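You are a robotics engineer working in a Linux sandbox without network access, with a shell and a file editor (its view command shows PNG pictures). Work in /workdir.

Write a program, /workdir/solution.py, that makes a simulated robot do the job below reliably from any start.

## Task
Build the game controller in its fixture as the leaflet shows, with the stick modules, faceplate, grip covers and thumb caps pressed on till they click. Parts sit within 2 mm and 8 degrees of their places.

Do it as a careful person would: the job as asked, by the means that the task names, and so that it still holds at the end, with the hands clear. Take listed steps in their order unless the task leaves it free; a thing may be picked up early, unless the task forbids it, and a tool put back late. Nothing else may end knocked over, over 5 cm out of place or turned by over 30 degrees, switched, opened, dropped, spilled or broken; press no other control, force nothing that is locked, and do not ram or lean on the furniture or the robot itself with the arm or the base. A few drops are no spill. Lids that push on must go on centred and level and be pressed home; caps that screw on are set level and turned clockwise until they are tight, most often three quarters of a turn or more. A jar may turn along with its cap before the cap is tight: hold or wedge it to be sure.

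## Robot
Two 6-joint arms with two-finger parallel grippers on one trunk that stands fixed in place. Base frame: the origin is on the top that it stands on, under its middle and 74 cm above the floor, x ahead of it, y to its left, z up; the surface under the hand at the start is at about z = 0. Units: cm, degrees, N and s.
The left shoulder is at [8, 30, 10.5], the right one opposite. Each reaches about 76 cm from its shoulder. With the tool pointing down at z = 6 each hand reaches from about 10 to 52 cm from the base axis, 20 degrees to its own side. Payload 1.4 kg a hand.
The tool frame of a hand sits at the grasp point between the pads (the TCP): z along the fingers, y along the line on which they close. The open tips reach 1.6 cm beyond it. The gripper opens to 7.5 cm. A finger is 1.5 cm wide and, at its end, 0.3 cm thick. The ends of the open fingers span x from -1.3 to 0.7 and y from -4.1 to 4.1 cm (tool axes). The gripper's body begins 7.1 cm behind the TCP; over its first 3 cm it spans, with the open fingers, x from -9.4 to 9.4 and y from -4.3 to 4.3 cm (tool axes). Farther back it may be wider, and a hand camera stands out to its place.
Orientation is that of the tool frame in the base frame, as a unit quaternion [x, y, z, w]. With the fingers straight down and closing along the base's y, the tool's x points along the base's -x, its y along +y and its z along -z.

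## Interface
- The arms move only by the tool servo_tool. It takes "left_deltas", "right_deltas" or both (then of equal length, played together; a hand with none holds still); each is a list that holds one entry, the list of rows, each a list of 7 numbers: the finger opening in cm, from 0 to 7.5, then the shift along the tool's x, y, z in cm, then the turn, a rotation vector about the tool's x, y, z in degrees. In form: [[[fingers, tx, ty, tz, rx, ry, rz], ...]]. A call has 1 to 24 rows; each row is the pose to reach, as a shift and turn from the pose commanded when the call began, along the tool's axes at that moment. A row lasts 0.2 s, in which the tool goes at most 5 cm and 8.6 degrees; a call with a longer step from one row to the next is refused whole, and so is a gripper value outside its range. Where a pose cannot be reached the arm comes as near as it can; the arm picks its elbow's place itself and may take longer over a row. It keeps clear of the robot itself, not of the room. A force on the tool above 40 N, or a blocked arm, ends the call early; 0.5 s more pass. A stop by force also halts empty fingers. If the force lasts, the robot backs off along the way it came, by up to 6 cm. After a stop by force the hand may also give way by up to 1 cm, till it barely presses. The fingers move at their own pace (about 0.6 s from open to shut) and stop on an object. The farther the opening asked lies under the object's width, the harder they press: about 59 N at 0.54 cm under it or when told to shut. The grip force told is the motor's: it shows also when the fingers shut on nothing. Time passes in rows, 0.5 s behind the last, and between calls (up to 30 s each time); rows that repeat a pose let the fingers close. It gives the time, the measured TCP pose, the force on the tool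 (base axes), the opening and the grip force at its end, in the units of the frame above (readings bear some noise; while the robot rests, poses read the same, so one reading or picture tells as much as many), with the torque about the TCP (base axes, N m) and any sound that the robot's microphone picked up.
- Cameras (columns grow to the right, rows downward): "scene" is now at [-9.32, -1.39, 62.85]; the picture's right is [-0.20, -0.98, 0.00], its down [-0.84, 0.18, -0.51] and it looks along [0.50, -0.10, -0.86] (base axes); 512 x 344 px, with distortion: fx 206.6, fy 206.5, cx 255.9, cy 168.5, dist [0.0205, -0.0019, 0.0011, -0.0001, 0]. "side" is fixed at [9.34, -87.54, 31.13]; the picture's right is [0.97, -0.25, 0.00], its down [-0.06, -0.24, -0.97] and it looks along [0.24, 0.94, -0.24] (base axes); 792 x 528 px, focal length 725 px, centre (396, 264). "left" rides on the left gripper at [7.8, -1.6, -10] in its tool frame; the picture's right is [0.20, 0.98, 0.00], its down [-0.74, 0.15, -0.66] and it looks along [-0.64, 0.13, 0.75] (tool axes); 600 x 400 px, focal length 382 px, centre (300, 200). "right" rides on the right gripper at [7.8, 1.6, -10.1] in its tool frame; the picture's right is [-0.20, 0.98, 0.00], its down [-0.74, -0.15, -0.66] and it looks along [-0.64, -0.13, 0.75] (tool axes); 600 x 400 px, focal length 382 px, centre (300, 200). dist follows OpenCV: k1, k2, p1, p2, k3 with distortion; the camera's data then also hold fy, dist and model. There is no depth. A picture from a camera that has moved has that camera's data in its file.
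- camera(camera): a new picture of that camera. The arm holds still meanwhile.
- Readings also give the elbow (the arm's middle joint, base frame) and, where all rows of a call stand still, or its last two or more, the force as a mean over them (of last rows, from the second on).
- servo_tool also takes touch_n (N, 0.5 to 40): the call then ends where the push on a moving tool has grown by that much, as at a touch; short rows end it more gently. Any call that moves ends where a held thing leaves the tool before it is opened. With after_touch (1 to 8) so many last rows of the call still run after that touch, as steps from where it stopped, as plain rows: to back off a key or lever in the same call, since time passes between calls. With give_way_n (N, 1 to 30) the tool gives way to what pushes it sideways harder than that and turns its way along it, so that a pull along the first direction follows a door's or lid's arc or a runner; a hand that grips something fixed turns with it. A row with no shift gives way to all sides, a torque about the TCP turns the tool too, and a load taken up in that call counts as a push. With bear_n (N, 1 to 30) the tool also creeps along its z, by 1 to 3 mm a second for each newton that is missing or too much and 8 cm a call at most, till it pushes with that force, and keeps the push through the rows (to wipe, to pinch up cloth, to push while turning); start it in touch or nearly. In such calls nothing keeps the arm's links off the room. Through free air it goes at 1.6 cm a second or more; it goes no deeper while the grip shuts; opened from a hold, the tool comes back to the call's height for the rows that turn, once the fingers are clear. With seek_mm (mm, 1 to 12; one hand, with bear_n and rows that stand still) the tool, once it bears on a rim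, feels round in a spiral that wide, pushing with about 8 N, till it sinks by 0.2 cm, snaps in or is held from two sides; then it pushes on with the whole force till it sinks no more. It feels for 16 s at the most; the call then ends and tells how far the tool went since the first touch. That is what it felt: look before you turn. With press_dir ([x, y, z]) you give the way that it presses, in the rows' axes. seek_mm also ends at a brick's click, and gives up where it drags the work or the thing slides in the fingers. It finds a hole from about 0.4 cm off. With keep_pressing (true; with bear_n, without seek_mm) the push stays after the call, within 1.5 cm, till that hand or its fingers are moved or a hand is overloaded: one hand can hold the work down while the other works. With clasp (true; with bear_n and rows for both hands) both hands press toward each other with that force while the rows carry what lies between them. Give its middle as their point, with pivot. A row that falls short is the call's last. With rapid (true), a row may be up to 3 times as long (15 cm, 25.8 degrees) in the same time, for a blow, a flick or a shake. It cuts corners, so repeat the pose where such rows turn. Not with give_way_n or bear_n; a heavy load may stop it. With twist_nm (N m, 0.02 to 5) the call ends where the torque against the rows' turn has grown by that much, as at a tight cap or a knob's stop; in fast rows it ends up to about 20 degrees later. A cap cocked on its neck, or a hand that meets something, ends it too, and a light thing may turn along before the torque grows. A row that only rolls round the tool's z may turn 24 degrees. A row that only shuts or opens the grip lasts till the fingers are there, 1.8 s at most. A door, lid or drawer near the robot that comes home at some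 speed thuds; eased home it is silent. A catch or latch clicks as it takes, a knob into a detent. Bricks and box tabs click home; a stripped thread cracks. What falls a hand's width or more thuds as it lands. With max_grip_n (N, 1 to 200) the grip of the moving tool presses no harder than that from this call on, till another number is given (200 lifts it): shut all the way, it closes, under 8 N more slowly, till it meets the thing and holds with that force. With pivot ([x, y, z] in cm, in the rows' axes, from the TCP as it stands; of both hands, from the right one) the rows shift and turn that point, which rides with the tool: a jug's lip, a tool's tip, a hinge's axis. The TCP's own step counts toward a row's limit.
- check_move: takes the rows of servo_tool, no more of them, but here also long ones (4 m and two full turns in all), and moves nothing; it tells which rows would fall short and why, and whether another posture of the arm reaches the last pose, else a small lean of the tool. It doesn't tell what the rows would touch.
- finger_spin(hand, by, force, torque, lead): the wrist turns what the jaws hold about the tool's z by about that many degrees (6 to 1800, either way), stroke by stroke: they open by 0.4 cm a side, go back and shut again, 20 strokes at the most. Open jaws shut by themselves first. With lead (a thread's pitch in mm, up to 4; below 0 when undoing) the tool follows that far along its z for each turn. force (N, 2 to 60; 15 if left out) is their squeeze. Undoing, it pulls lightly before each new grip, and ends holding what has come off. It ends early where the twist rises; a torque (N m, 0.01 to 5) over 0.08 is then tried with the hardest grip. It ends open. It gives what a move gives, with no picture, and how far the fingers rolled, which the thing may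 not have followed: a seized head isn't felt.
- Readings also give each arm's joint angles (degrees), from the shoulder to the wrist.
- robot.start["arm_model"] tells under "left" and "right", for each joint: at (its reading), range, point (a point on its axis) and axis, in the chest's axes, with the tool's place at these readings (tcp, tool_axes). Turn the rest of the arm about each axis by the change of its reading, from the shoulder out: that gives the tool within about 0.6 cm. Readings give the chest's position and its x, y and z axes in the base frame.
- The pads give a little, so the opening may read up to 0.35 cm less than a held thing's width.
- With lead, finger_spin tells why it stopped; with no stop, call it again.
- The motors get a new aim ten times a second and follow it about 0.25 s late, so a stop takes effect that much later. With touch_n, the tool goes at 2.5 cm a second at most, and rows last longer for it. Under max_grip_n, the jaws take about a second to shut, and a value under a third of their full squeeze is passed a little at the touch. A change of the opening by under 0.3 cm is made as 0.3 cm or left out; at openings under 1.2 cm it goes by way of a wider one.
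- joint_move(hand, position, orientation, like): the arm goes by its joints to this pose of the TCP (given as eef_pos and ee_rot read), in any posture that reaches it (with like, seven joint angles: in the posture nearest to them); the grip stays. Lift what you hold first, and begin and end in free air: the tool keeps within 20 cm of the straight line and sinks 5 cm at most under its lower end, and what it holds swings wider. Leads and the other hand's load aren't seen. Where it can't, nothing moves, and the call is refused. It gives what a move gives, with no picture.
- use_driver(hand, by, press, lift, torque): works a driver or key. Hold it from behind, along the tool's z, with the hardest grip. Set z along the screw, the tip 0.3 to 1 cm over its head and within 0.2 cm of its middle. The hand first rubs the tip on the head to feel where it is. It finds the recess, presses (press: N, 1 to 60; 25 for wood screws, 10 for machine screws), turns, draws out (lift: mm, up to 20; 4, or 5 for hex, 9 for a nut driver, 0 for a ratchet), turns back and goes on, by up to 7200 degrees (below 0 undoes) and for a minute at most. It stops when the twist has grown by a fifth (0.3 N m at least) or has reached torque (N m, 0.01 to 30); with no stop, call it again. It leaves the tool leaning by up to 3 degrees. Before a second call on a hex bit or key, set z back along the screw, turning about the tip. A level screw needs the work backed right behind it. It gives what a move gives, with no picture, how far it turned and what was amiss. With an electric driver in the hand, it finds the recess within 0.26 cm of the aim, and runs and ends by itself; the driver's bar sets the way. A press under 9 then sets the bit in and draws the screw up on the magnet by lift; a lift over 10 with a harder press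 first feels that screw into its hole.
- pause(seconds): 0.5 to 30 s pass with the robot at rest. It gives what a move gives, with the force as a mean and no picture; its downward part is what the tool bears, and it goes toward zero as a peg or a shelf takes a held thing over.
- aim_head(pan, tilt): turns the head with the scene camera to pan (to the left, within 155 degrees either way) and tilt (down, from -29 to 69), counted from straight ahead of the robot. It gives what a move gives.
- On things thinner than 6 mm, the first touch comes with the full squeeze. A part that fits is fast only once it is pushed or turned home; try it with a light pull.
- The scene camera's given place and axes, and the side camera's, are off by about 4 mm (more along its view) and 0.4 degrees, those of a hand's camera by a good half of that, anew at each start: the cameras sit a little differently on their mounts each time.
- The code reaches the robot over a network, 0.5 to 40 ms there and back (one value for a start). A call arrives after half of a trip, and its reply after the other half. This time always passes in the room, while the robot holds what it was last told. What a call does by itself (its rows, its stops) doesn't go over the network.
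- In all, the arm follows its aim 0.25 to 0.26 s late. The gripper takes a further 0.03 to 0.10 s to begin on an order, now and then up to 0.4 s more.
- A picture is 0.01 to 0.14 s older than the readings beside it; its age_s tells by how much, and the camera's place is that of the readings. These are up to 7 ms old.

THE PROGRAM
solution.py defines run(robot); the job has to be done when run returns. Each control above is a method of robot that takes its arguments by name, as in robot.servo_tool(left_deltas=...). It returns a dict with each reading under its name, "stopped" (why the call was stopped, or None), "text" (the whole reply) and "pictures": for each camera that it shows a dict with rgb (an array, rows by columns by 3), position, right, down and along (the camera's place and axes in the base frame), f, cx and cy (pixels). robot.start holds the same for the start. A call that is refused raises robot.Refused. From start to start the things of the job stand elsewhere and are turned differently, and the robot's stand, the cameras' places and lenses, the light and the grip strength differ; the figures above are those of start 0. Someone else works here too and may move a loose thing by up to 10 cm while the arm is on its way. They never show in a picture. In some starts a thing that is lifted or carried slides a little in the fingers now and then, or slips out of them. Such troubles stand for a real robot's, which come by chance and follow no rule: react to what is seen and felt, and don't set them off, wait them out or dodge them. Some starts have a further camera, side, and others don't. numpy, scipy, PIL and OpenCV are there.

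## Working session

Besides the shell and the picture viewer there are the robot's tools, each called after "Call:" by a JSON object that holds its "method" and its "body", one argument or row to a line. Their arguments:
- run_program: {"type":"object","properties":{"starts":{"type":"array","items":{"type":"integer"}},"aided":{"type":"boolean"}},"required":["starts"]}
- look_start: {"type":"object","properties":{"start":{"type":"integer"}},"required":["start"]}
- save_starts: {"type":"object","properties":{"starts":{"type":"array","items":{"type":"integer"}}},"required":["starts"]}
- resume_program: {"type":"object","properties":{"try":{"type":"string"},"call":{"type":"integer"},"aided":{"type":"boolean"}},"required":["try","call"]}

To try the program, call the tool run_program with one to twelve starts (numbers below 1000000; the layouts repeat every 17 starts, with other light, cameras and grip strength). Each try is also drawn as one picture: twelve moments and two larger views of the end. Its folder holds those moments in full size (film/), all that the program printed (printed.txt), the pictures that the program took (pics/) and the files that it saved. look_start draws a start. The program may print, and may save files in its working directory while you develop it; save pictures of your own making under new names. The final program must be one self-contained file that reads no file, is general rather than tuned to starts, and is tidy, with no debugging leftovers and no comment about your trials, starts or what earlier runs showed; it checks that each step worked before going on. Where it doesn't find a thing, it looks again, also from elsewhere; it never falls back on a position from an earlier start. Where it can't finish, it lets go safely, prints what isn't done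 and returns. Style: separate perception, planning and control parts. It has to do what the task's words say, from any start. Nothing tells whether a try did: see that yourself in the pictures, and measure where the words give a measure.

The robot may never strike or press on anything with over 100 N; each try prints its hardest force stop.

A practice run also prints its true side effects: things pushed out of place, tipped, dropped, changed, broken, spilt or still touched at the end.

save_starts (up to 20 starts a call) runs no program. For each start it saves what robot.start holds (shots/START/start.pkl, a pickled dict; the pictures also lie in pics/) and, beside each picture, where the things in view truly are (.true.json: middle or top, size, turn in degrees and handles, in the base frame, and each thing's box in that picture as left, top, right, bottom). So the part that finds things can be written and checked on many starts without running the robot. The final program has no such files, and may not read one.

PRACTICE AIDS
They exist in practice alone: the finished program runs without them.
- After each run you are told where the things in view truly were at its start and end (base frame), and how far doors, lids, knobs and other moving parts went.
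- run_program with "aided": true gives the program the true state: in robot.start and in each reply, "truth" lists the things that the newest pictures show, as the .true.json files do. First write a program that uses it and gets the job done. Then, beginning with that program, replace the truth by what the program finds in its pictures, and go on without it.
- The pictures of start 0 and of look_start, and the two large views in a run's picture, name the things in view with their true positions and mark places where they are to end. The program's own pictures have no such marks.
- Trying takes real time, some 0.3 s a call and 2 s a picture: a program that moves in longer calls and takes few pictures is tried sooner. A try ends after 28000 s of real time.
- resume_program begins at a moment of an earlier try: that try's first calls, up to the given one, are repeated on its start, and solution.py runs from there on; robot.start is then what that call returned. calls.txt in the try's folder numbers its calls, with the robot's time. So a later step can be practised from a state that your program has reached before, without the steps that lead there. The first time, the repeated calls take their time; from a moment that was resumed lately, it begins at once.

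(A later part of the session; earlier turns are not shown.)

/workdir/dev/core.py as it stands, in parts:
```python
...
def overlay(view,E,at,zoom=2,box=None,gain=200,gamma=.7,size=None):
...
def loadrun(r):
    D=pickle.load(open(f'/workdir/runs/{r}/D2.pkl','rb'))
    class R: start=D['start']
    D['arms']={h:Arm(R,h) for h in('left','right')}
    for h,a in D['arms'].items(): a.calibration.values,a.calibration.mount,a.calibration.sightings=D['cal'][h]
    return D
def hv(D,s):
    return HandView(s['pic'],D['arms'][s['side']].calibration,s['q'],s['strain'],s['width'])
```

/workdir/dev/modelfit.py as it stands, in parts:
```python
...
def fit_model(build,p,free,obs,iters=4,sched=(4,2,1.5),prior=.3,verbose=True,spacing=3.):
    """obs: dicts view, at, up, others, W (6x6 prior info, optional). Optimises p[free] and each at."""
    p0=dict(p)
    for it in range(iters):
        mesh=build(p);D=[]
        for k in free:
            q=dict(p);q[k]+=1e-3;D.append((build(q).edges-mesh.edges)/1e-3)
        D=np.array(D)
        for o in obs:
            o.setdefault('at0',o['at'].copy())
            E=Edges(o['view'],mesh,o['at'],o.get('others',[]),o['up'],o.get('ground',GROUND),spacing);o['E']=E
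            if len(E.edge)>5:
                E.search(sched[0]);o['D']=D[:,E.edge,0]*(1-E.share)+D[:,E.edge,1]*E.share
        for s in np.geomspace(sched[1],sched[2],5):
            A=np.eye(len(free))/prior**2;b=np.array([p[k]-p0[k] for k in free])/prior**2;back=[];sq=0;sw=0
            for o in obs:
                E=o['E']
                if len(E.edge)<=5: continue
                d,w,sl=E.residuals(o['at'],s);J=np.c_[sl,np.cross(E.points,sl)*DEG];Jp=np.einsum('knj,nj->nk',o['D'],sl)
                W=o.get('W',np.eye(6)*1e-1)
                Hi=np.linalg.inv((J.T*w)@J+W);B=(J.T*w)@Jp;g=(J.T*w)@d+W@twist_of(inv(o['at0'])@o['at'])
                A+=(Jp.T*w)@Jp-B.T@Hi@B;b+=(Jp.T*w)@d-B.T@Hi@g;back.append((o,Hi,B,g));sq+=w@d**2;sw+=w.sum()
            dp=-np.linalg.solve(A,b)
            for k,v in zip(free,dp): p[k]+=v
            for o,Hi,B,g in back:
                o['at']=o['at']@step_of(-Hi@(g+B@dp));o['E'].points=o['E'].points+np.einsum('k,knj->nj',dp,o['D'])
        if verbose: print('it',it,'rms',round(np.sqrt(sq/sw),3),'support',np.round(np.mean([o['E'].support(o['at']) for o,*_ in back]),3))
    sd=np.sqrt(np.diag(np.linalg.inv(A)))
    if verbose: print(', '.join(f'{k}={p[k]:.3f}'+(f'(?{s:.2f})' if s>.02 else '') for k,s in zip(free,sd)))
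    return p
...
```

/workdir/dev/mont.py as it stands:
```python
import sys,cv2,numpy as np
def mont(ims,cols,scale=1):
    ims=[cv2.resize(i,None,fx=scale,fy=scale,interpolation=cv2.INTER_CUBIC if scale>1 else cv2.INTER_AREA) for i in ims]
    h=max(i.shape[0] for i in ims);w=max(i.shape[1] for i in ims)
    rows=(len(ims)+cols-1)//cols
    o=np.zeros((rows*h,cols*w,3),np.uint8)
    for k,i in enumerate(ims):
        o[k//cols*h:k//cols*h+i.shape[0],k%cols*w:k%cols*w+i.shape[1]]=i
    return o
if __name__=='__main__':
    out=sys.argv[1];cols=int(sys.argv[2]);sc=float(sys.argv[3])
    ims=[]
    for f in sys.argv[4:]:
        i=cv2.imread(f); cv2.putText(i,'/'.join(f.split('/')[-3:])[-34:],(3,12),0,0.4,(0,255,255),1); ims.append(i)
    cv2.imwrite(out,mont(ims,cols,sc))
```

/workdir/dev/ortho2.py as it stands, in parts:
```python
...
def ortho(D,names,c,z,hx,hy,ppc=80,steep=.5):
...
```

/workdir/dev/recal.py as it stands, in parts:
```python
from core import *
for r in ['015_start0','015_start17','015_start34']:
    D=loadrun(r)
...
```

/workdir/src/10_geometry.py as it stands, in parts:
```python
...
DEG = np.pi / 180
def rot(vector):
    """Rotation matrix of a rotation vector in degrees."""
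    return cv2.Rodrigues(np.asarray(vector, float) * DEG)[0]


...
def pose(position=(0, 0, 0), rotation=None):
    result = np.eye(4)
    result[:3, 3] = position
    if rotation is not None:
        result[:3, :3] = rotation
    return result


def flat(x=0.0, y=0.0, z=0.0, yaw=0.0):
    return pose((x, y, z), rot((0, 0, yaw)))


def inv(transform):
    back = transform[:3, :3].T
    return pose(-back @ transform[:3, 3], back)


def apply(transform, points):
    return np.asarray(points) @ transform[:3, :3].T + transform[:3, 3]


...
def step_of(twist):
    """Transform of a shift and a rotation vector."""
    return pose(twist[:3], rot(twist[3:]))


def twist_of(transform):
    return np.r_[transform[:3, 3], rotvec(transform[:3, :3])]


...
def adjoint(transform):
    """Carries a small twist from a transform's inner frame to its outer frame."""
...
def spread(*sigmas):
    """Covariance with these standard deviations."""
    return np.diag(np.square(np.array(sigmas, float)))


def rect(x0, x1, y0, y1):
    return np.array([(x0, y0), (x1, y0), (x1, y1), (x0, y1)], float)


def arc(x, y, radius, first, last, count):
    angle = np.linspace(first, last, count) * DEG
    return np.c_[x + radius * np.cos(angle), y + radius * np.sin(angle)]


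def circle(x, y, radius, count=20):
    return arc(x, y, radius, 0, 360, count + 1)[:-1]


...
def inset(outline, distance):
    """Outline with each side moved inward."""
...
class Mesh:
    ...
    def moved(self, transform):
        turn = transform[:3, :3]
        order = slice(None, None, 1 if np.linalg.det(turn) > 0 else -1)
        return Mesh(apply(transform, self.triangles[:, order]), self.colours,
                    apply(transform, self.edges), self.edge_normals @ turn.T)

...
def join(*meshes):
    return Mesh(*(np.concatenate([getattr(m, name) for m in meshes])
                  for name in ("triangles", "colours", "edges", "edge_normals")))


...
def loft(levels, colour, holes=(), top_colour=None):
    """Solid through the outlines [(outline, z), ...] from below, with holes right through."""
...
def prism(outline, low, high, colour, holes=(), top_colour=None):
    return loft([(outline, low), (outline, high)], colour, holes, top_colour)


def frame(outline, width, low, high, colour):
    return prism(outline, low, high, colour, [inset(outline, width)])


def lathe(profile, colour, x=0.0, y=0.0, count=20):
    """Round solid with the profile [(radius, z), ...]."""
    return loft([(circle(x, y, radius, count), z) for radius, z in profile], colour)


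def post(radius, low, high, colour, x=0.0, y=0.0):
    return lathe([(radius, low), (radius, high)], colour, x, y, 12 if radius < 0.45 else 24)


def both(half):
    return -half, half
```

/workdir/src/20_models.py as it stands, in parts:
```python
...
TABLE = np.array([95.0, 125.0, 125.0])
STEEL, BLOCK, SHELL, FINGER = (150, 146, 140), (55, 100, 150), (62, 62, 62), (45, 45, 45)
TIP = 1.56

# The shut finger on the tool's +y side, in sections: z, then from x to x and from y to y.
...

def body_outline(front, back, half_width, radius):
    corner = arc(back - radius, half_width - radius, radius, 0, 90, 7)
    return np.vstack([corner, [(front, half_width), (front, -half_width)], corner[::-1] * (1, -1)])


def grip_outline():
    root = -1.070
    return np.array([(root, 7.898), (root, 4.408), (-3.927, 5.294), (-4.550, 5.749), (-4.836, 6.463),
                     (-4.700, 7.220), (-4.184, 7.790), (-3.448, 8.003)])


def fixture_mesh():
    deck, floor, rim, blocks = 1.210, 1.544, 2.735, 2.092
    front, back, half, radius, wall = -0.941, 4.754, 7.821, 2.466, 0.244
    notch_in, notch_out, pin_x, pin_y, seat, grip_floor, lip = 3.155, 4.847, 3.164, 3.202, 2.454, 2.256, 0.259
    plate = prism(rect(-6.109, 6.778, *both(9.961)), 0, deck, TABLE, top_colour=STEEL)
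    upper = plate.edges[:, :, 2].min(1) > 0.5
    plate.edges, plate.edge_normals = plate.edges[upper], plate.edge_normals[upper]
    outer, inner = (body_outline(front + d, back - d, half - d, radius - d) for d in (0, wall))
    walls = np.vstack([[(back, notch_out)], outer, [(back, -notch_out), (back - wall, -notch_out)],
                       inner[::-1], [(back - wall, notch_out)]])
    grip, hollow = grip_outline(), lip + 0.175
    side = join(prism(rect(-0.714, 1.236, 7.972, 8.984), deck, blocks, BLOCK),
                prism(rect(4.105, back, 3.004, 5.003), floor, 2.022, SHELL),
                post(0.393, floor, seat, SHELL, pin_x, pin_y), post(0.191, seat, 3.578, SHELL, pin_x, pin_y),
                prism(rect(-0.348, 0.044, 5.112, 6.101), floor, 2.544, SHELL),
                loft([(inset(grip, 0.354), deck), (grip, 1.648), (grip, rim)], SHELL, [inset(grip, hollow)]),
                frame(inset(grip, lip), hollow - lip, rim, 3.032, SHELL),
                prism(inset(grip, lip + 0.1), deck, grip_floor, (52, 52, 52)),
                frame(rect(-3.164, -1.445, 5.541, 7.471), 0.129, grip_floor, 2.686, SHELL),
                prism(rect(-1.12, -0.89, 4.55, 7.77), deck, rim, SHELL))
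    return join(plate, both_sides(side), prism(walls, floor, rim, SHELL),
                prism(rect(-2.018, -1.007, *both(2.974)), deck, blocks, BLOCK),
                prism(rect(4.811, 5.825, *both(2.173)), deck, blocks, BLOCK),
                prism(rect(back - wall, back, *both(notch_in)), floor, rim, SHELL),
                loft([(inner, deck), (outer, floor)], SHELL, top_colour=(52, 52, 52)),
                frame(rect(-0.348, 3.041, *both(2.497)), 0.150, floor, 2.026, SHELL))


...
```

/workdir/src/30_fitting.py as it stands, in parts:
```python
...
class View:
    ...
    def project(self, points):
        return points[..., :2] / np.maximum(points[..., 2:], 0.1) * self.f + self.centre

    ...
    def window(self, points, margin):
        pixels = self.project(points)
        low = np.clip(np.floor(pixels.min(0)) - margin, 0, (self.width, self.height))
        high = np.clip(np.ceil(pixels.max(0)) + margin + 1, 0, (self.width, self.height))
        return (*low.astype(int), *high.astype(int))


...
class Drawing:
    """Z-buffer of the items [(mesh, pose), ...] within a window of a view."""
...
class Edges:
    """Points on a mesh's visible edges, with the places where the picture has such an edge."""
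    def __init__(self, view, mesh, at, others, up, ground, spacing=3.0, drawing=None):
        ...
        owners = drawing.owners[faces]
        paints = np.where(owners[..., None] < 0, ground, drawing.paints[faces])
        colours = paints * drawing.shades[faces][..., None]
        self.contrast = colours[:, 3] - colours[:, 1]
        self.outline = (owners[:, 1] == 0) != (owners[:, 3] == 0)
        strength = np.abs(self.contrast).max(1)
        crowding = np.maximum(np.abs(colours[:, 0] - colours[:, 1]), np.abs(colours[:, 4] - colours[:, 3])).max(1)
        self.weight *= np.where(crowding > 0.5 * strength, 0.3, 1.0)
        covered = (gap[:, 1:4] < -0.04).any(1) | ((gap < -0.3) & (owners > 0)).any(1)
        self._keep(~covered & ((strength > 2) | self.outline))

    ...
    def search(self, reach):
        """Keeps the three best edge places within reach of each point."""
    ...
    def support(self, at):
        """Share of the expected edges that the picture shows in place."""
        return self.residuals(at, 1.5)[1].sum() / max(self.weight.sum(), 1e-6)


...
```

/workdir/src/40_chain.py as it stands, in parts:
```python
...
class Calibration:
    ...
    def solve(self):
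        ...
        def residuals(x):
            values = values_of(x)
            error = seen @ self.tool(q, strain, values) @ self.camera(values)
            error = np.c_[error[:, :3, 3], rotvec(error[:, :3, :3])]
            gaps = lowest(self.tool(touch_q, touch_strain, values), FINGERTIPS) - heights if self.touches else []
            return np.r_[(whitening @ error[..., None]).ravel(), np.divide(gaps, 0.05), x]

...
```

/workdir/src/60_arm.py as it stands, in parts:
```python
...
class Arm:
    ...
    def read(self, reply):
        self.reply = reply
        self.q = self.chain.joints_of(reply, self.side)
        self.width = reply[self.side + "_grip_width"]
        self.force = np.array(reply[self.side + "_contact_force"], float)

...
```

View /workdir/dev/v/a.png

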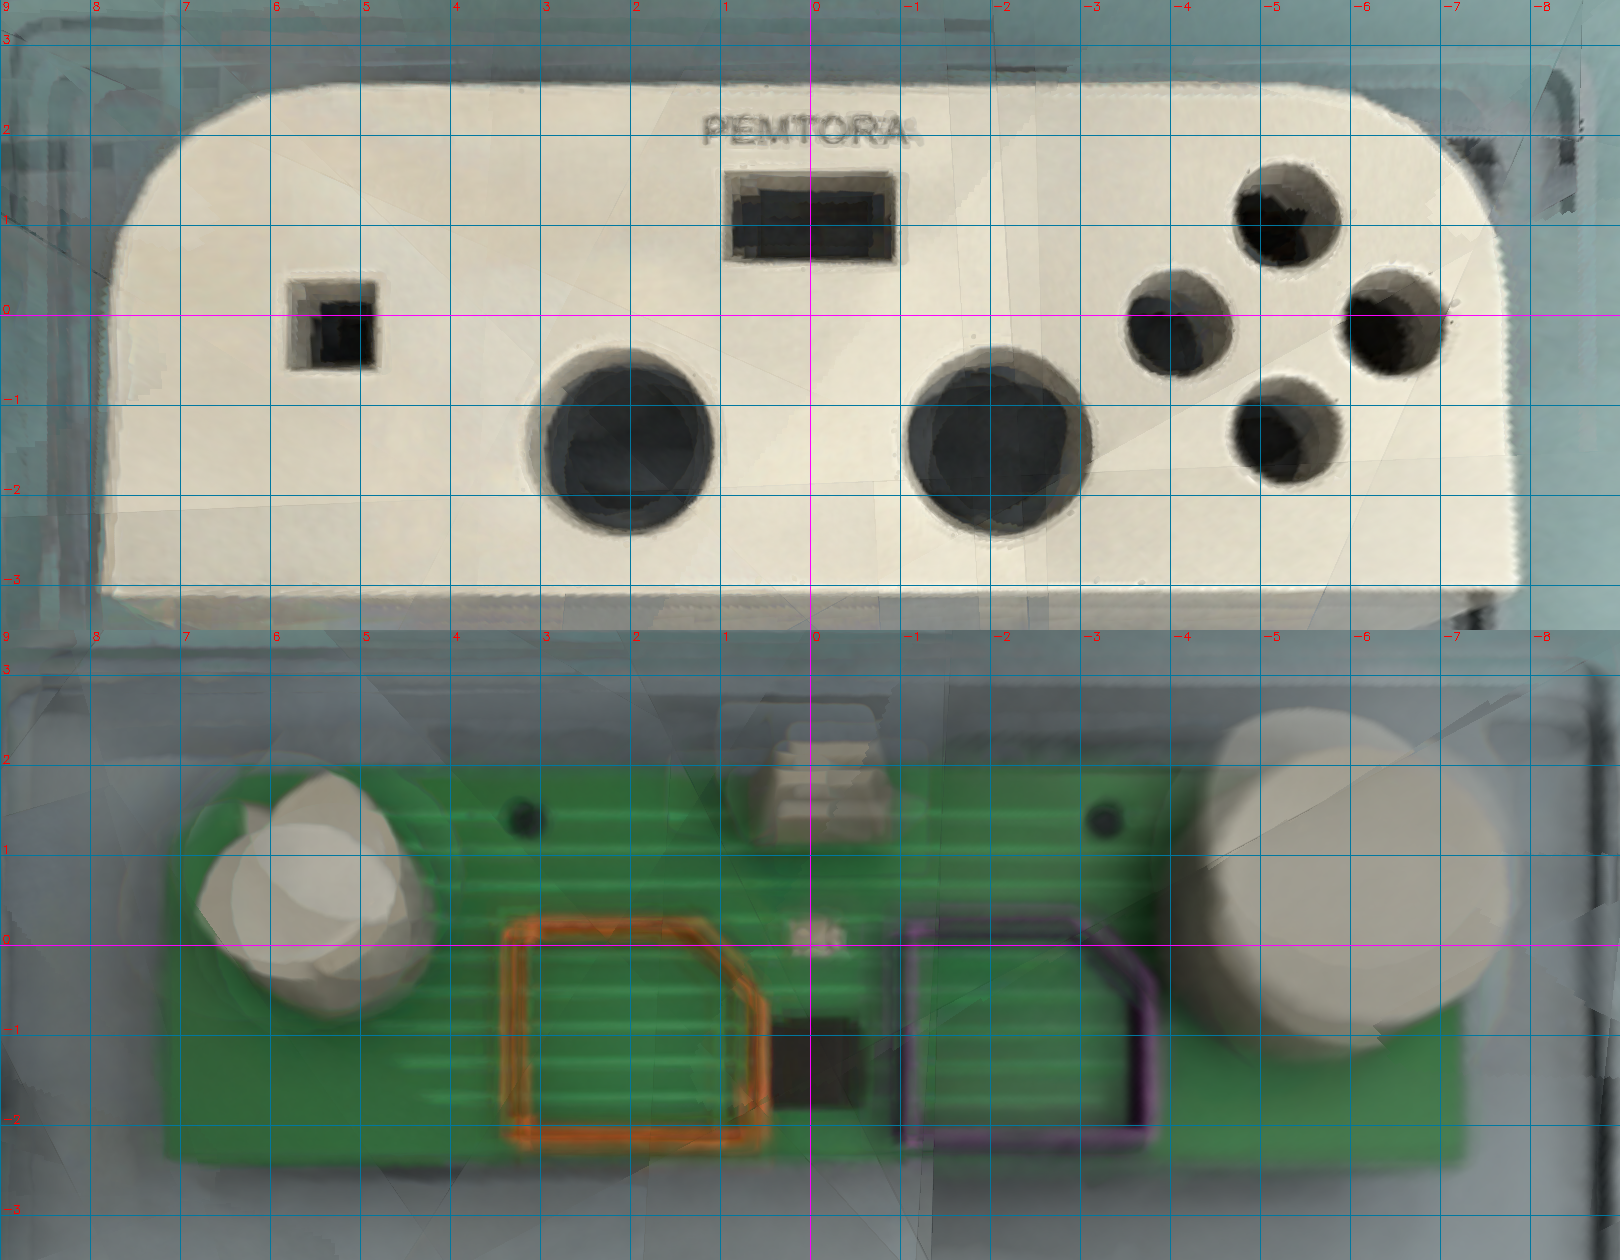

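```bash
cd /workdir && python3 - <<'E'
p='src/10_geometry.py';s=open(p).read()
s=s.replace('''def both(half):''','''def pebble(x0, x1, y0, y1, low, high, radius, colour):
    """Box with rounded edges."""
    def outline(r):
        corners = rect(x1 - radius, x0 + radius, y1 - radius, y0 + radius)
        return np.vstack([arc(*corner, r, 90 * k, 90 * k + 90, 4) for k, corner in enumerate(corners)])

    rise = [(outline(r), radius - h) for h, r in arc(0, 0, radius, 2, 90, 4)]
    return loft([(o, low + h) for o, h in rise] + [(o, high - h) for o, h in rise[::-1]], colour)


def both(half):''')
s=s.replace('''def lathe(profile''','''def lathe(profile''')
open(p,'w').write(s)
p='src/20_models.py';s=open(p).read()
s=s.replace('''def body_outline(front, back, half_width, radius):
    corner = arc(back - radius, half_width - radius, radius, 0, 90, 7)
    return np.vstack([corner, [(front, half_width), (front, -half_width)], corner[::-1] * (1, -1)])
''','''def body_outline(front, back, half_width, radius, flare):
    corner = arc(back - radius, half_width - radius, radius, 0, 88, 7)
    return np.vstack([corner, [(front, half_width + flare), (front, -half_width - flare)], corner[::-1] * (1, -1)])
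''')
s=s.replace("body_outline(front + d, back - d, half - d, radius - d)","body_outline(front + d, back - d, half - d, radius - d, 0.150)").replace("7.821, 2.466","7.740, 2.400")
s+='''

def battery_mesh():
    return pebble(*both(1.500), *both(2.300), 0, 0.900, 0.120, (55, 100, 185))


def motor_mesh():
    def axle(radius, first, last, height, colour):
        return lathe([(radius, first), (radius, last)], colour, count=16).moved(pose((0, 0, height), rot((0, -90, 0))))

    end = 0.680
    return join(pebble(*both(end), *both(0.800), 0, 1.500, 0.200, (150, 146, 135)),
                prism(rect(end - 0.05, 0.720, *both(0.700)), 0.100, 1.400, (190, 55, 50)),
                axle(0.07, end, 1.0, 1.000, STEEL), axle(0.420, 0.950, 1.350, 1.080, (170, 130, 40)))


def shoulder_mesh():
    grey, neck, top = (135, 135, 138), 0.170, 1.580
    return join(pebble(neck, 0.930, *both(1.200), 0, 1.600, 0.200, grey),
                prism(rect(*both(neck), *both(0.800)), 0, top, grey),
                prism(rect(-0.370, -neck, *both(1.050)), 0, top, grey))


def board_mesh():
    top, pad, front, back, half = 0.160, (175, 172, 160), -2.190, 2.190, 7.200
    side = np.array([(front, half), (1.300, half), (back, 6.400)])
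    holes = [circle(1.620, sign * 3.200, 0.220, 12) for sign in (1, -1)]
    socket = np.array([(-1.280, 1.420), (-1.280, -1.420), (0.500, -1.420), (1.280, -0.650), (1.280, 1.420)])
    sockets = [frame(socket, 0.170, top, 0.460, colour).moved(flat(-0.770, sign * 2.100))
               for sign, colour in ((1, ORANGE), (-1, PURPLE))]
    return join(prism(np.vstack([side, side[::-1] * (1, -1)]), 0, top, (45, 115, 55), holes), *sockets,
                post(1.050, top, 0.960, pad, 0.500, 5.300), post(1.550, top, 0.960, pad, 0.500, -5.300),
                pebble(1.350, 2.050, *both(0.700), top, 0.960, 0.1, pad),
                prism(rect(-1.600, -0.600, *both(0.500)), top, 0.300, (40, 40, 38)),
                prism(rect(0.130, 0.500, *both(0.270)), top, 0.260, STEEL))


def module_mesh(colour):
    deep, wide, base, cube, top = 1.050, 1.200, 0.300, 0.620, 1.450
    plate = np.array([(-deep, wide), (-deep, -wide), (0.400, -wide), (deep, -0.550), (deep, wide)])
    arch = np.vstack([arc(0.950, 0, 0.450, -90, 90, 7), [(base, 0.45), (base, -0.45)]])
    pot = prism(arch, cube, 0.920, colour).moved(pose(rotation=np.array([[0, 0, 1], [0, -1, 0], [1, 0, 0]])))
    return join(prism(plate, 0, base, colour), prism(rect(*both(cube), *both(cube)), base, top, STEEL),
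                pot, pot.moved(flat(yaw=90)), prism(rect(*both(0.300), -1.120, -cube), base, 0.750, (125, 120, 112)),
                post(0.170, top, 2.200, STEEL))


def cover_mesh():
    outline = grip_outline() - (-2.9, 6.3)
    return loft([(outline, 0), (outline, 1.300), (inset(outline, 0.150), 1.680), (inset(outline, 0.450), 1.900)], (58, 56, 55))


def faceplate_mesh():
    white, top, under = (228, 222, 205), 2.100, 1.800
    outline = body_outline(*both(2.850), 7.720, 2.400, 0.170)
    row, cluster, step = 0.130, 5.290, 1.200
    holes = [rect(*both(0.490), *both(0.490)) + (row, cluster), rect(*both(0.500), *both(0.950)) + (1.330, 0)]
    holes += [circle(-1.150, sign * 2.100, 1.050, 24) for sign in (1, -1)]
    holes += [circle(x, y, 0.600) for x, y in circle(row, -cluster, step, 4)]
    return join(prism(outline, under, top, white, holes), frame(outline, 0.24, 0, under, white))


def button_mesh(colour):
    return lathe([(0.550, 0), (0.550, 1.680), (0.480, 1.800)], colour, count=24)


def pad_mesh():
    black, arm, stem, under = (38, 37, 35), rect(*both(1.300), *both(0.430)), 0.420, 1.450
    cross = np.vstack([apply(flat(yaw=yaw), np.c_[[arm[1], arm[2], arm[2, [1, 1]]], np.zeros(3)])[:, :2] for yaw in range(0, 360, 90)])
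    return join(prism(rect(*both(stem), *both(stem)), 0, under, black), prism(cross, under, 2.000, black))


def centre_mesh():
    return pebble(*both(0.450), *both(0.900), 0, 1.600, 0.080, (105, 105, 105))


def cap_mesh(colour):
    stem, under = 0.420, 1.150
    return join(lathe([(stem, 0), (stem, under)], colour), lathe([(0.700, under), (0.880, 1.350), (0.900, 1.650), (0.780, 1.800)], colour, count=24))


def tray_mesh():
    corners = rect(9.000, -9.000, 9.000, -9.000)
    outline = np.vstack([arc(*corner, 0.600, 90 * k, 90 * k + 90, 4) for k, corner in enumerate(corners)])
    return join(prism(inset(outline, 0.25), 0, 0.400, (125, 128, 135)), frame(outline, 0.250, 0, 0.800, (110, 113, 120)))
'''
s=s.replace("TIP = 1.56\n","ORANGE, PURPLE = (225, 115, 40), (125, 60, 145)\nTIP = 1.56\n")
open(p,'w').write(s)
E
cd dev && python3 - <<'E'
from ortho2 import *
import warnings;warnings.simplefilter('ignore')
D=loadrun('015_start0')
cv2.imwrite('v/a.png',mont([ortho(D,['tray','left cover','board'],(35,17.),.6,14,14,28,.4),ortho(D,['faceplate','tray','green','blue'],(35,-29.),.6,14,14,28,.4)],2))
for m in (battery_mesh(),motor_mesh(),shoulder_mesh(),board_mesh(),module_mesh(ORANGE),cover_mesh(),faceplate_mesh(),button_mesh(ORANGE),pad_mesh(),centre_mesh(),cap_mesh(ORANGE),tray_mesh()): print(len(m.edges),len(m.triangles),np.ptp(m.points,axis=0))
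E
```

```text
240 252 [3.  4.6 0.9]
348 384 [2.07 1.6  1.5 ]
264 276 [1.3 2.4 1.6]
558 664 [ 4.38 14.4   0.96]
129 148 [2.1 2.4 2.2]
56 60 [3.766 3.595 1.9  ]
552 764 [ 5.7  15.78  2.1 ]
120 140 [1.1 1.1 1.8]
48 56 [2.6 2.6 2. ]
240 252 [0.9 1.8 1.6]
228 264 [1.8 1.8 1.8]
144 188 [19.2 19.2  0.8]
```

View /workdir/dev/v/a.png

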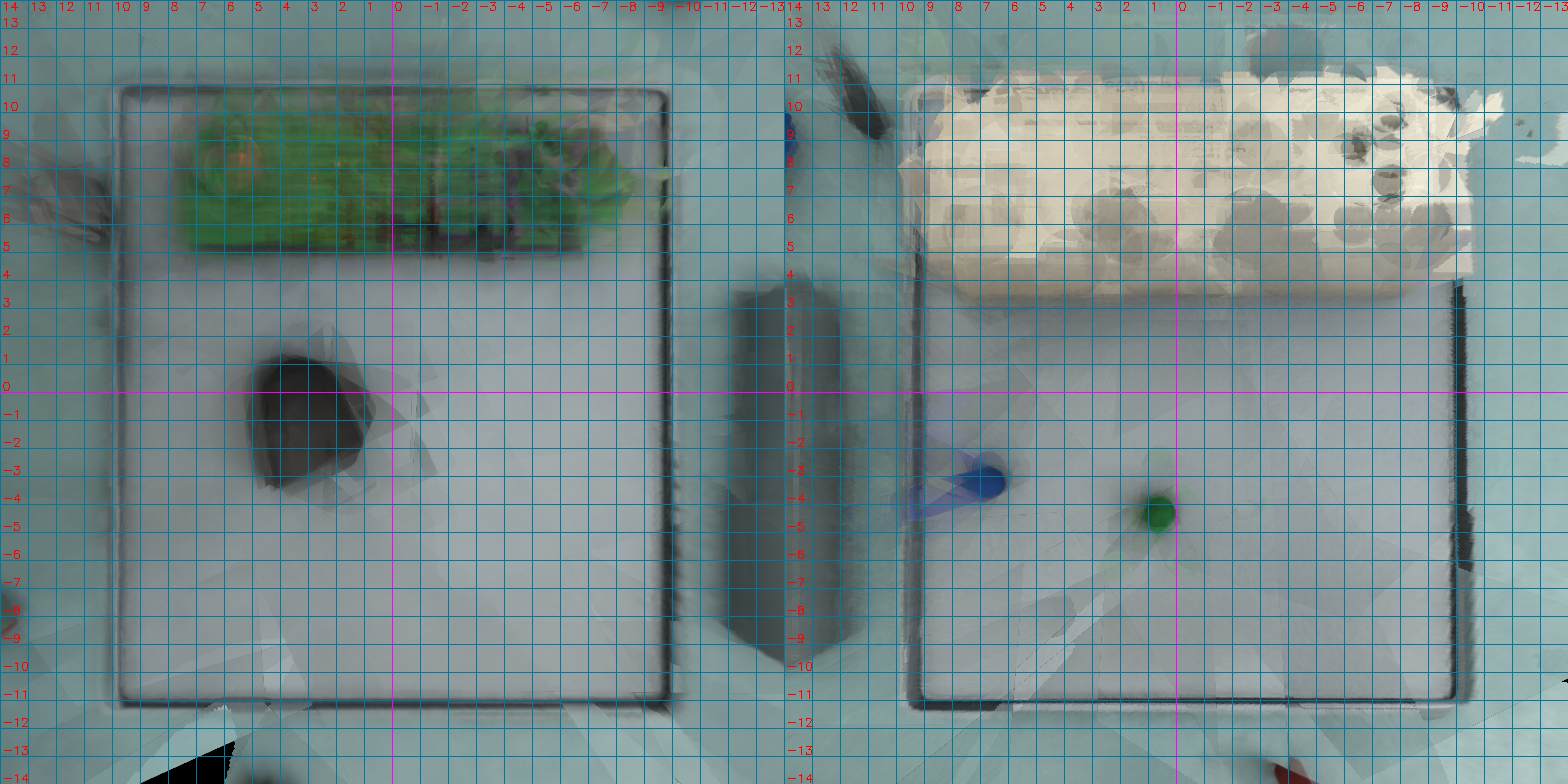

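```bash
cd /workdir && sed -i 's/corners = rect(9.000, -9.000, 9.000, -9.000)/corners = rect(*both(10.600), *both(9.450))[[2, 3, 0, 1]]/' src/20_models.py && cd dev && cat > litfit.py <<'E'
from core import *
import ast
PATH='/workdir/src/20_models.py'
LIT=re.compile(r'(?<![\w.])\d+\.\d{3}(?!\d)')
class Lit:
    def __init__(s,funcs,call):
        s.src=open(PATH).read();L=s.src.split('\n');s.spans=[];code='';s.p=[]
        for n in ast.parse(s.src).body:
            if isinstance(n,ast.FunctionDef) and n.name in funcs:
                a=sum(len(l)+1 for l in L[:n.lineno-1]);b=sum(len(l)+1 for l in L[:n.end_lineno])
                def sub(m):
                    s.spans.append((a+m.start(),a+m.end()));s.p.append(float(m[0]));return f'P[{len(s.p)-1}]'
                code+=LIT.sub(sub,s.src[a:b])+'\n'
        s.ns=dict(globals());exec(code,s.ns);s.p=np.array(s.p);s.p0=s.p.copy();s.call=call
    def build(s,p,arg=None): s.ns['P']=p;s.ns['A']=arg;return eval(s.call,s.ns)
    def write(s):
        t=s.src
        for (a,b),v in sorted(zip(s.spans,s.p),reverse=True): t=t[:a]+'%.3f'%v+t[b:]
        open(PATH,'w').write(t)
CAMW=np.linalg.inv(spread(.05,.05,.04,.12,.12,.1))
def bundle(lit,groups,scheds=((6,3,2),(4,2,1.5),(3,1.3,1),(3,1.2,1)),prior=.15,fixed=False,spacing=2.):
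    """groups: dict(at world pose, W 6x6 prior, arg, views[, others, ground]); each view gets own camera error"""
    n=len(lit.p)
    for g in groups:
        g.setdefault('at0',g['at'].copy());g.setdefault('d',[np.eye(4) for v in g['views']])
    for reach,s0,s1 in scheds:
        cache={}
        for g in groups:
            a=g.get('arg')
            if a not in cache:
                m=lit.build(lit.p,a);cache[a]=m,np.array([(lit.build(lit.p+1e-3*e,a).edges-m.edges)/1e-3 for e in np.eye(n)]) if not fixed else np.zeros((n,)+m.edges.shape)
            m,Dm=cache[a];g['E']=[];g['D']=[];g['mesh']=m
            for v,d in zip(g['views'],g['d']):
                C=d@inv(v.camera)
                E=Edges(v,m,C@g['at'],[(o,C@T) for o,T in g.get('others',[])],v.up,g.get('ground',TABLE),spacing)
                if len(E.edge)>5: E.search(reach)
                g['E'].append(E);g['D'].append(Dm[:,E.edge,0]*(1-E.share)+Dm[:,E.edge,1]*E.share)
        for sc in np.geomspace(s0,s1,4):
            N=n+6*len(groups);A=np.zeros((N,N));b=np.zeros(N);A[:n,:n]=np.eye(n)/prior**2;b[:n]=(lit.p-lit.p0)/prior**2;back=[];sq=sw=0
            for k,g in enumerate(groups):
                ix=np.r_[:n,n+6*k:n+6*k+6];gi=ix[n:];A[np.ix_(gi,gi)]+=g['W'];b[gi]+=g['W']@twist_of(inv(g['at0'])@g['at'])
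                for j,(v,E,Dv) in enumerate(zip(g['views'],g['E'],g['D'])):
                    if len(E.edge)<=5: continue
                    at=g['d'][j]@inv(v.camera)@g['at'];d,w,sl=E.residuals(at,sc);w=w*spacing/4/.5**2
                    Jg=np.c_[sl,np.cross(E.points,sl)*DEG];Jc=Jg@adjoint(inv(at));Jp=np.c_[np.einsum('knj,nj->nk',Dv,sl),Jg]
                    Hi=np.linalg.inv((Jc.T*w)@Jc+CAMW);B=(Jc.T*w)@Jp;gg=(Jc.T*w)@d+CAMW@twist_of(g['d'][j])
                    A[np.ix_(ix,ix)]+=(Jp.T*w)@Jp-B.T@Hi@B;b[ix]+=(Jp.T*w)@d-B.T@Hi@gg;back.append((g,j,ix,Hi,B,gg));sq+=w@d**2;sw+=w.sum()
            x=-np.linalg.solve(A,b);lit.p+=x[:n]
            for k,g in enumerate(groups): g['at']=g['at']@step_of(x[n+6*k:n+6*k+6])
            for g,j,ix,Hi,B,gg in back:
                g['d'][j]=step_of(-Hi@(gg+B@x[ix]))@g['d'][j];g['E'][j].points=g['E'][j].points+np.einsum('k,knj->nj',x[:n],g['D'][j])
    sup=[E.support(d@inv(v.camera)@g['at']) for g in groups for v,E,d in zip(g['views'],g['E'],g['d']) if len(E.edge)>5]
    return np.sqrt(sq/sw),np.mean(sup),np.sqrt(np.diag(np.linalg.inv(A)))[:n]
def colours(groups):
    acc={}
    for g in groups:
        for v,d in zip(g['views'],g['d']):
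            at=d@inv(v.camera)@g['at'];m=g['mesh'];w=v.window(apply(at,m.points),2)
            if w[2]<=w[0] or w[3]<=w[1]: continue
            dr=Drawing(v,[(m,at)],w,v.up);im=v.rgb[w[1]:w[3],w[0]:w[2]]*gain(v)/dr.shades[dr.face][...,None];P=dr.paints[dr.face]
            for c in np.unique(m.colours,axis=0):
                k=cv2.erode(((P==c).all(2)&(dr.face>0)&~v.hidden[w[1]:w[3],w[0]:w[2]]).astype(np.uint8),np.ones((3,3)))>0
                if k.sum()>5: acc.setdefault(tuple(int(x) for x in c),[]).append(np.median(im[k],0))
    for c,v in acc.items(): print('   colour',c,np.median(v,0).round(),'sd',np.std(np.log(np.mean(v,1))).round(2))
def gain(v):
    if not hasattr(v,'gain'):
        p=v.smooth[::4,::4][~v.hidden[::4,::4]];l=np.log(p+1);k=(l[:,1]-l[:,0]>.06)&(l[:,1]-l[:,0]<.42)&(np.abs(l[:,1]-l[:,2])<.16)&(p[:,1]>60)
        v.gain=TABLE/np.median(p[k],0) if k.sum()>200 else np.ones(3)
    return v.gain
def show(groups,size=260,cols=7,maxn=14,f='v/a.png'):
    o=[]
    for g in groups:
        for v,E,d in zip(g['views'],g['E'],g['d']):
            at=d@inv(v.camera)@g['at'];p=v.project(apply(at,g['mesh'].points));c=(p.min(0)+p.max(0))/2;r=np.ptp(p,axis=0).max()/2+6
            o.append(overlay(v,[E],[at],box=(c[0]-r,c[1]-r,c[0]+r,c[1]+r),size=size))
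    o=o[::max(1,len(o)//maxn)][:maxn]
    if f: cv2.imwrite(f,mont(o,cols))
    return o
UP=np.linalg.inv(spread(1,1,.03,.2,.2,20));FREE=np.linalg.inv(spread(1,1,1,20,20,20))
RUNS={}
def views(r,names):
    if r not in RUNS: RUNS[r]=loadrun(r)
    D=RUNS[r];return [hv(D,s) for s in D['S'] if (s['tag']['name'] if isinstance(s['tag'],dict) else s['tag']) in names]
R3=['015_start0','015_start17','015_start34'];OFF={R3[0]:(.72,-.2),R3[1]:(.72,-.2),R3[2]:(-.3,.3)}
def group(r,names,x,y,z,yaw,arg=None,W=UP,**k): return dict(at=flat(x+OFF[r][0],y+OFF[r][1],z,yaw),W=W,arg=arg,views=views(r,names),**k)
def work(funcs,call,G,write=True,**k):
    lit=Lit(funcs,call);bundle(lit,G,((14,8,4),(10,6,3),(6,3,2)),fixed=True)
    rms,sup,sd=bundle(lit,G,**k);print(call,'rms',rms.round(2),'sup',sup.round(2),' '.join(f'{a:.2f}>{b:.3f}'+('?' if s>.02 else '') for a,b,s in zip(lit.p0,lit.p,sd)))
    colours(G)
    if write: lit.write()
    return lit
E
cat > m1.py <<'E'
from litfit import *
o=[]
def do(funcs,call,specs,**k):
    G=[group(r,*s) for r in R3 for s in specs];work(funcs,call,G,**k);o.extend(show(G,maxn=7,f=None));return G
if __name__=='__main__':
    do(['battery_mesh'],'battery_mesh()',[(['battery'],43.4,-12.3,0,66)])
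    do(['centre_mesh'],'centre_mesh()',[(['centre'],45,-17.5,0,111)])
    do(['pad_mesh'],'pad_mesh()',[(['pad'],43,-6.2,0,174)])
    do(['cap_mesh'],'cap_mesh(A)',[(['orange cap'],18,-6.2,0,0,ORANGE)])
    do(['button_mesh'],'button_mesh(A)',[(['yellow'],42.1,-2.3,0,0,(220,190,50)),(['red'],20.4,-33.1,0,0,(200,55,50)),(['blue'],31.4,-22.1,.4,0,(50,90,180)),(['green'],30.3,-28.2,.4,0,(50,140,60))])
    cv2.imwrite('v/a.png',mont(o,7))
E
time python3 m1.py
```

```text
battery_mesh() rms 0.12 sup 0.91 1.50>1.476 2.30>2.276 0.90>1.014 0.12>0.089?
   colour (55, 100, 185) [ 60. 100. 171.] sd 0.07
centre_mesh() rms 0.26 sup 0.77 0.45>0.424 0.90>0.872 1.60>1.539 0.08>0.001
   colour (105, 105, 105) [68. 80. 80.] sd 0.28
pad_mesh() rms 0.32 sup 0.75 1.30>1.272 0.43>0.426 0.42>0.434 1.45>1.486 2.00>1.938
   colour (38, 37, 35) [27. 28. 25.] sd 0.17
cap_mesh(A) rms 0.27 sup 0.85 0.42>0.442 1.15>1.098 0.70>0.651? 0.88>0.853 1.35>1.317 0.90>0.893 1.65>1.651? 0.78>0.891 1.80>1.711
   colour (225, 115, 40) [166.  86.  29.] sd 0.11
button_mesh(A) rms 0.24 sup 0.82 0.55>0.534 0.55>0.543 1.68>1.477? 0.48>0.492 1.80>1.672
   colour (220, 190, 50) [180. 155.  34.] sd 0.2
   colour (200, 55, 50) [117.  43.  38.] sd 0.28
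   colour (50, 90, 180) [ 46.  93. 164.] sd 0.3
   colour (50, 140, 60) [ 40. 119.  58.] sd 0.26
real	0m4.225s
user	0m4.038s
sys	0m0.335s
```

View /workdir/dev/v/a.png

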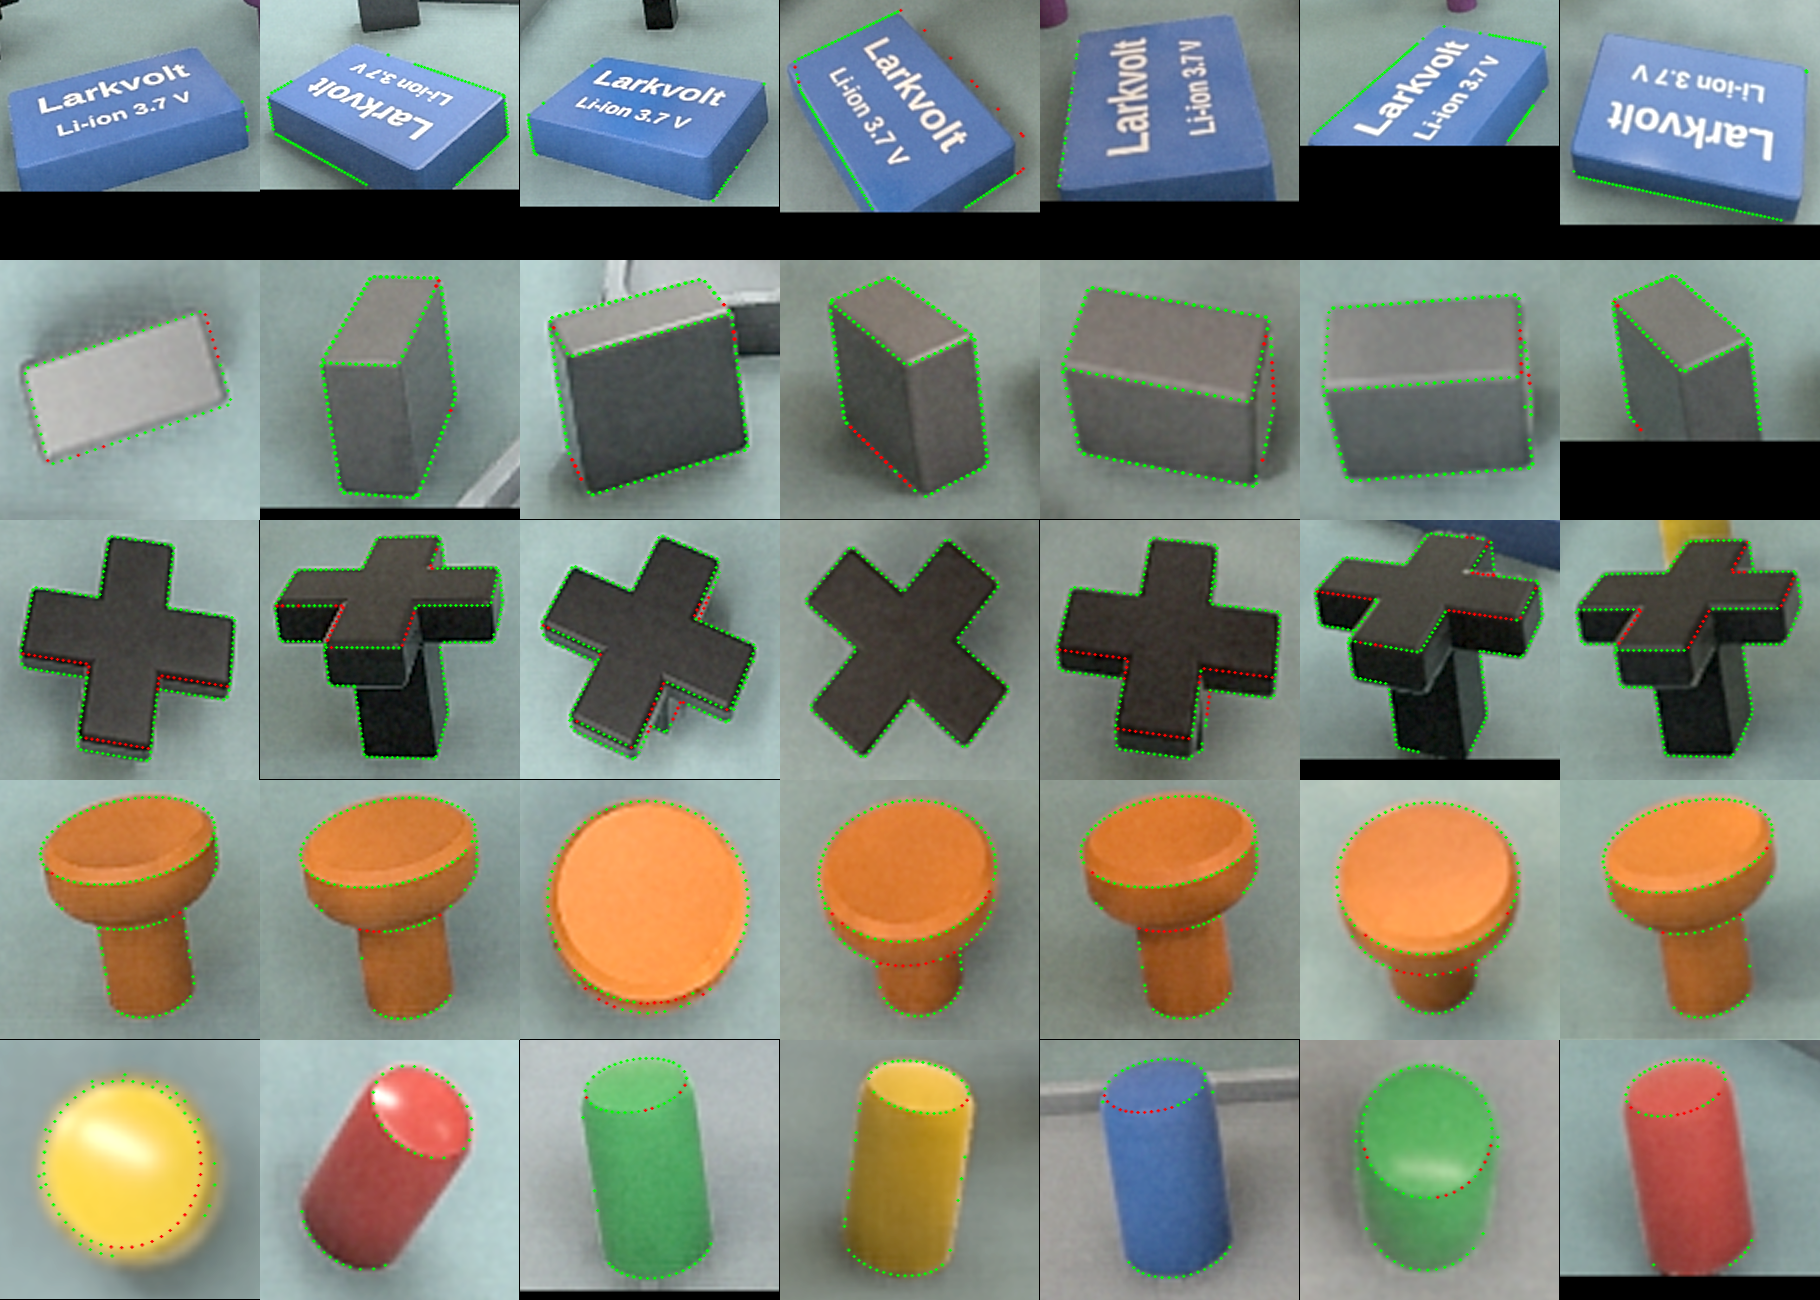

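```bash
cd /workdir && python3 - <<'E'
p='src/30_fitting.py';s=open(p).read()
s=s.replace('''        covered = (gap[:, 1:4] < -0.04).any(1) | ((gap < -0.3) & (owners > 0)).any(1)
''','''        rounded = ~sharp[self.edge] & (gap[:, 1:4].max(1) > 0.1) & (gap[:, 1:4].min(1) > -0.7)
        covered = (gap[:, 1:4] < -0.04).any(1) & ~rounded | ((gap < -0.3) & (owners > 0)).any(1)
''')
open(p,'w').write(s)
p='src/20_models.py';s=open(p).read()
import re
def setf(name,body):
    global s
    s,n=re.subn(r'def %s\(.*?\n\n\n'%name,lambda m:body+'\n\n\n',s,flags=re.S,count=1);assert n
setf('battery_mesh','''def battery_mesh():
    return pebble(*both(1.500), *both(2.300), 0, 0.900, 0.100, (60, 100, 171))''')
setf('centre_mesh','''def centre_mesh():
    return prism(rect(*both(0.430), *both(0.880)), 0, 1.550, (80, 86, 86))''')
setf('button_mesh','''def button_mesh(colour):
    radius = 0.550
    return lathe([(radius, 0), (radius, 1.550), (0.490, 1.700)], colour, count=24)''')
setf('cap_mesh','''def cap_mesh(colour):
    stem, under = 0.440, 1.100
    head = [(0.650, under), (0.860, 1.320), (0.900, 1.500), (0.890, 1.710)]
    return join(lathe([(stem, 0), (stem, under)], colour), lathe(head, colour, count=24))''')
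open(p,'w').write(s)
E
cd dev; python3 m1.py
```

```text
battery_mesh() rms 0.14 sup 0.94 1.50>1.497 2.30>2.299 0.90>1.052 0.10>0.168
   colour (60, 100, 171) [ 60. 100. 171.] sd 0.07
centre_mesh() rms 0.29 sup 0.76 0.43>0.422 0.88>0.870 1.55>1.537
   colour (80, 86, 86) [68. 79. 80.] sd 0.28
pad_mesh() rms 0.32 sup 0.75 1.27>1.272 0.43>0.426 0.43>0.434 1.49>1.486 1.94>1.938
   colour (38, 37, 35) [27. 28. 25.] sd 0.17
cap_mesh(A) rms 0.25 sup 0.88 0.44>0.447 1.10>1.112 0.65>0.679 0.86>0.848 1.32>1.299 0.90>0.858 1.50>1.333? 0.89>0.890 1.71>1.705
   colour (225, 115, 40) [166.  86.  29.] sd 0.11
button_mesh(A) rms 0.21 sup 0.85 0.55>0.539 1.55>1.514 0.49>0.493 1.70>1.667
   colour (220, 190, 50) [179. 155.  34.] sd 0.2
   colour (200, 55, 50) [117.  43.  38.] sd 0.31
   colour (50, 90, 180) [ 46.  93. 164.] sd 0.3
   colour (50, 140, 60) [ 40. 119.  58.] sd 0.26
```

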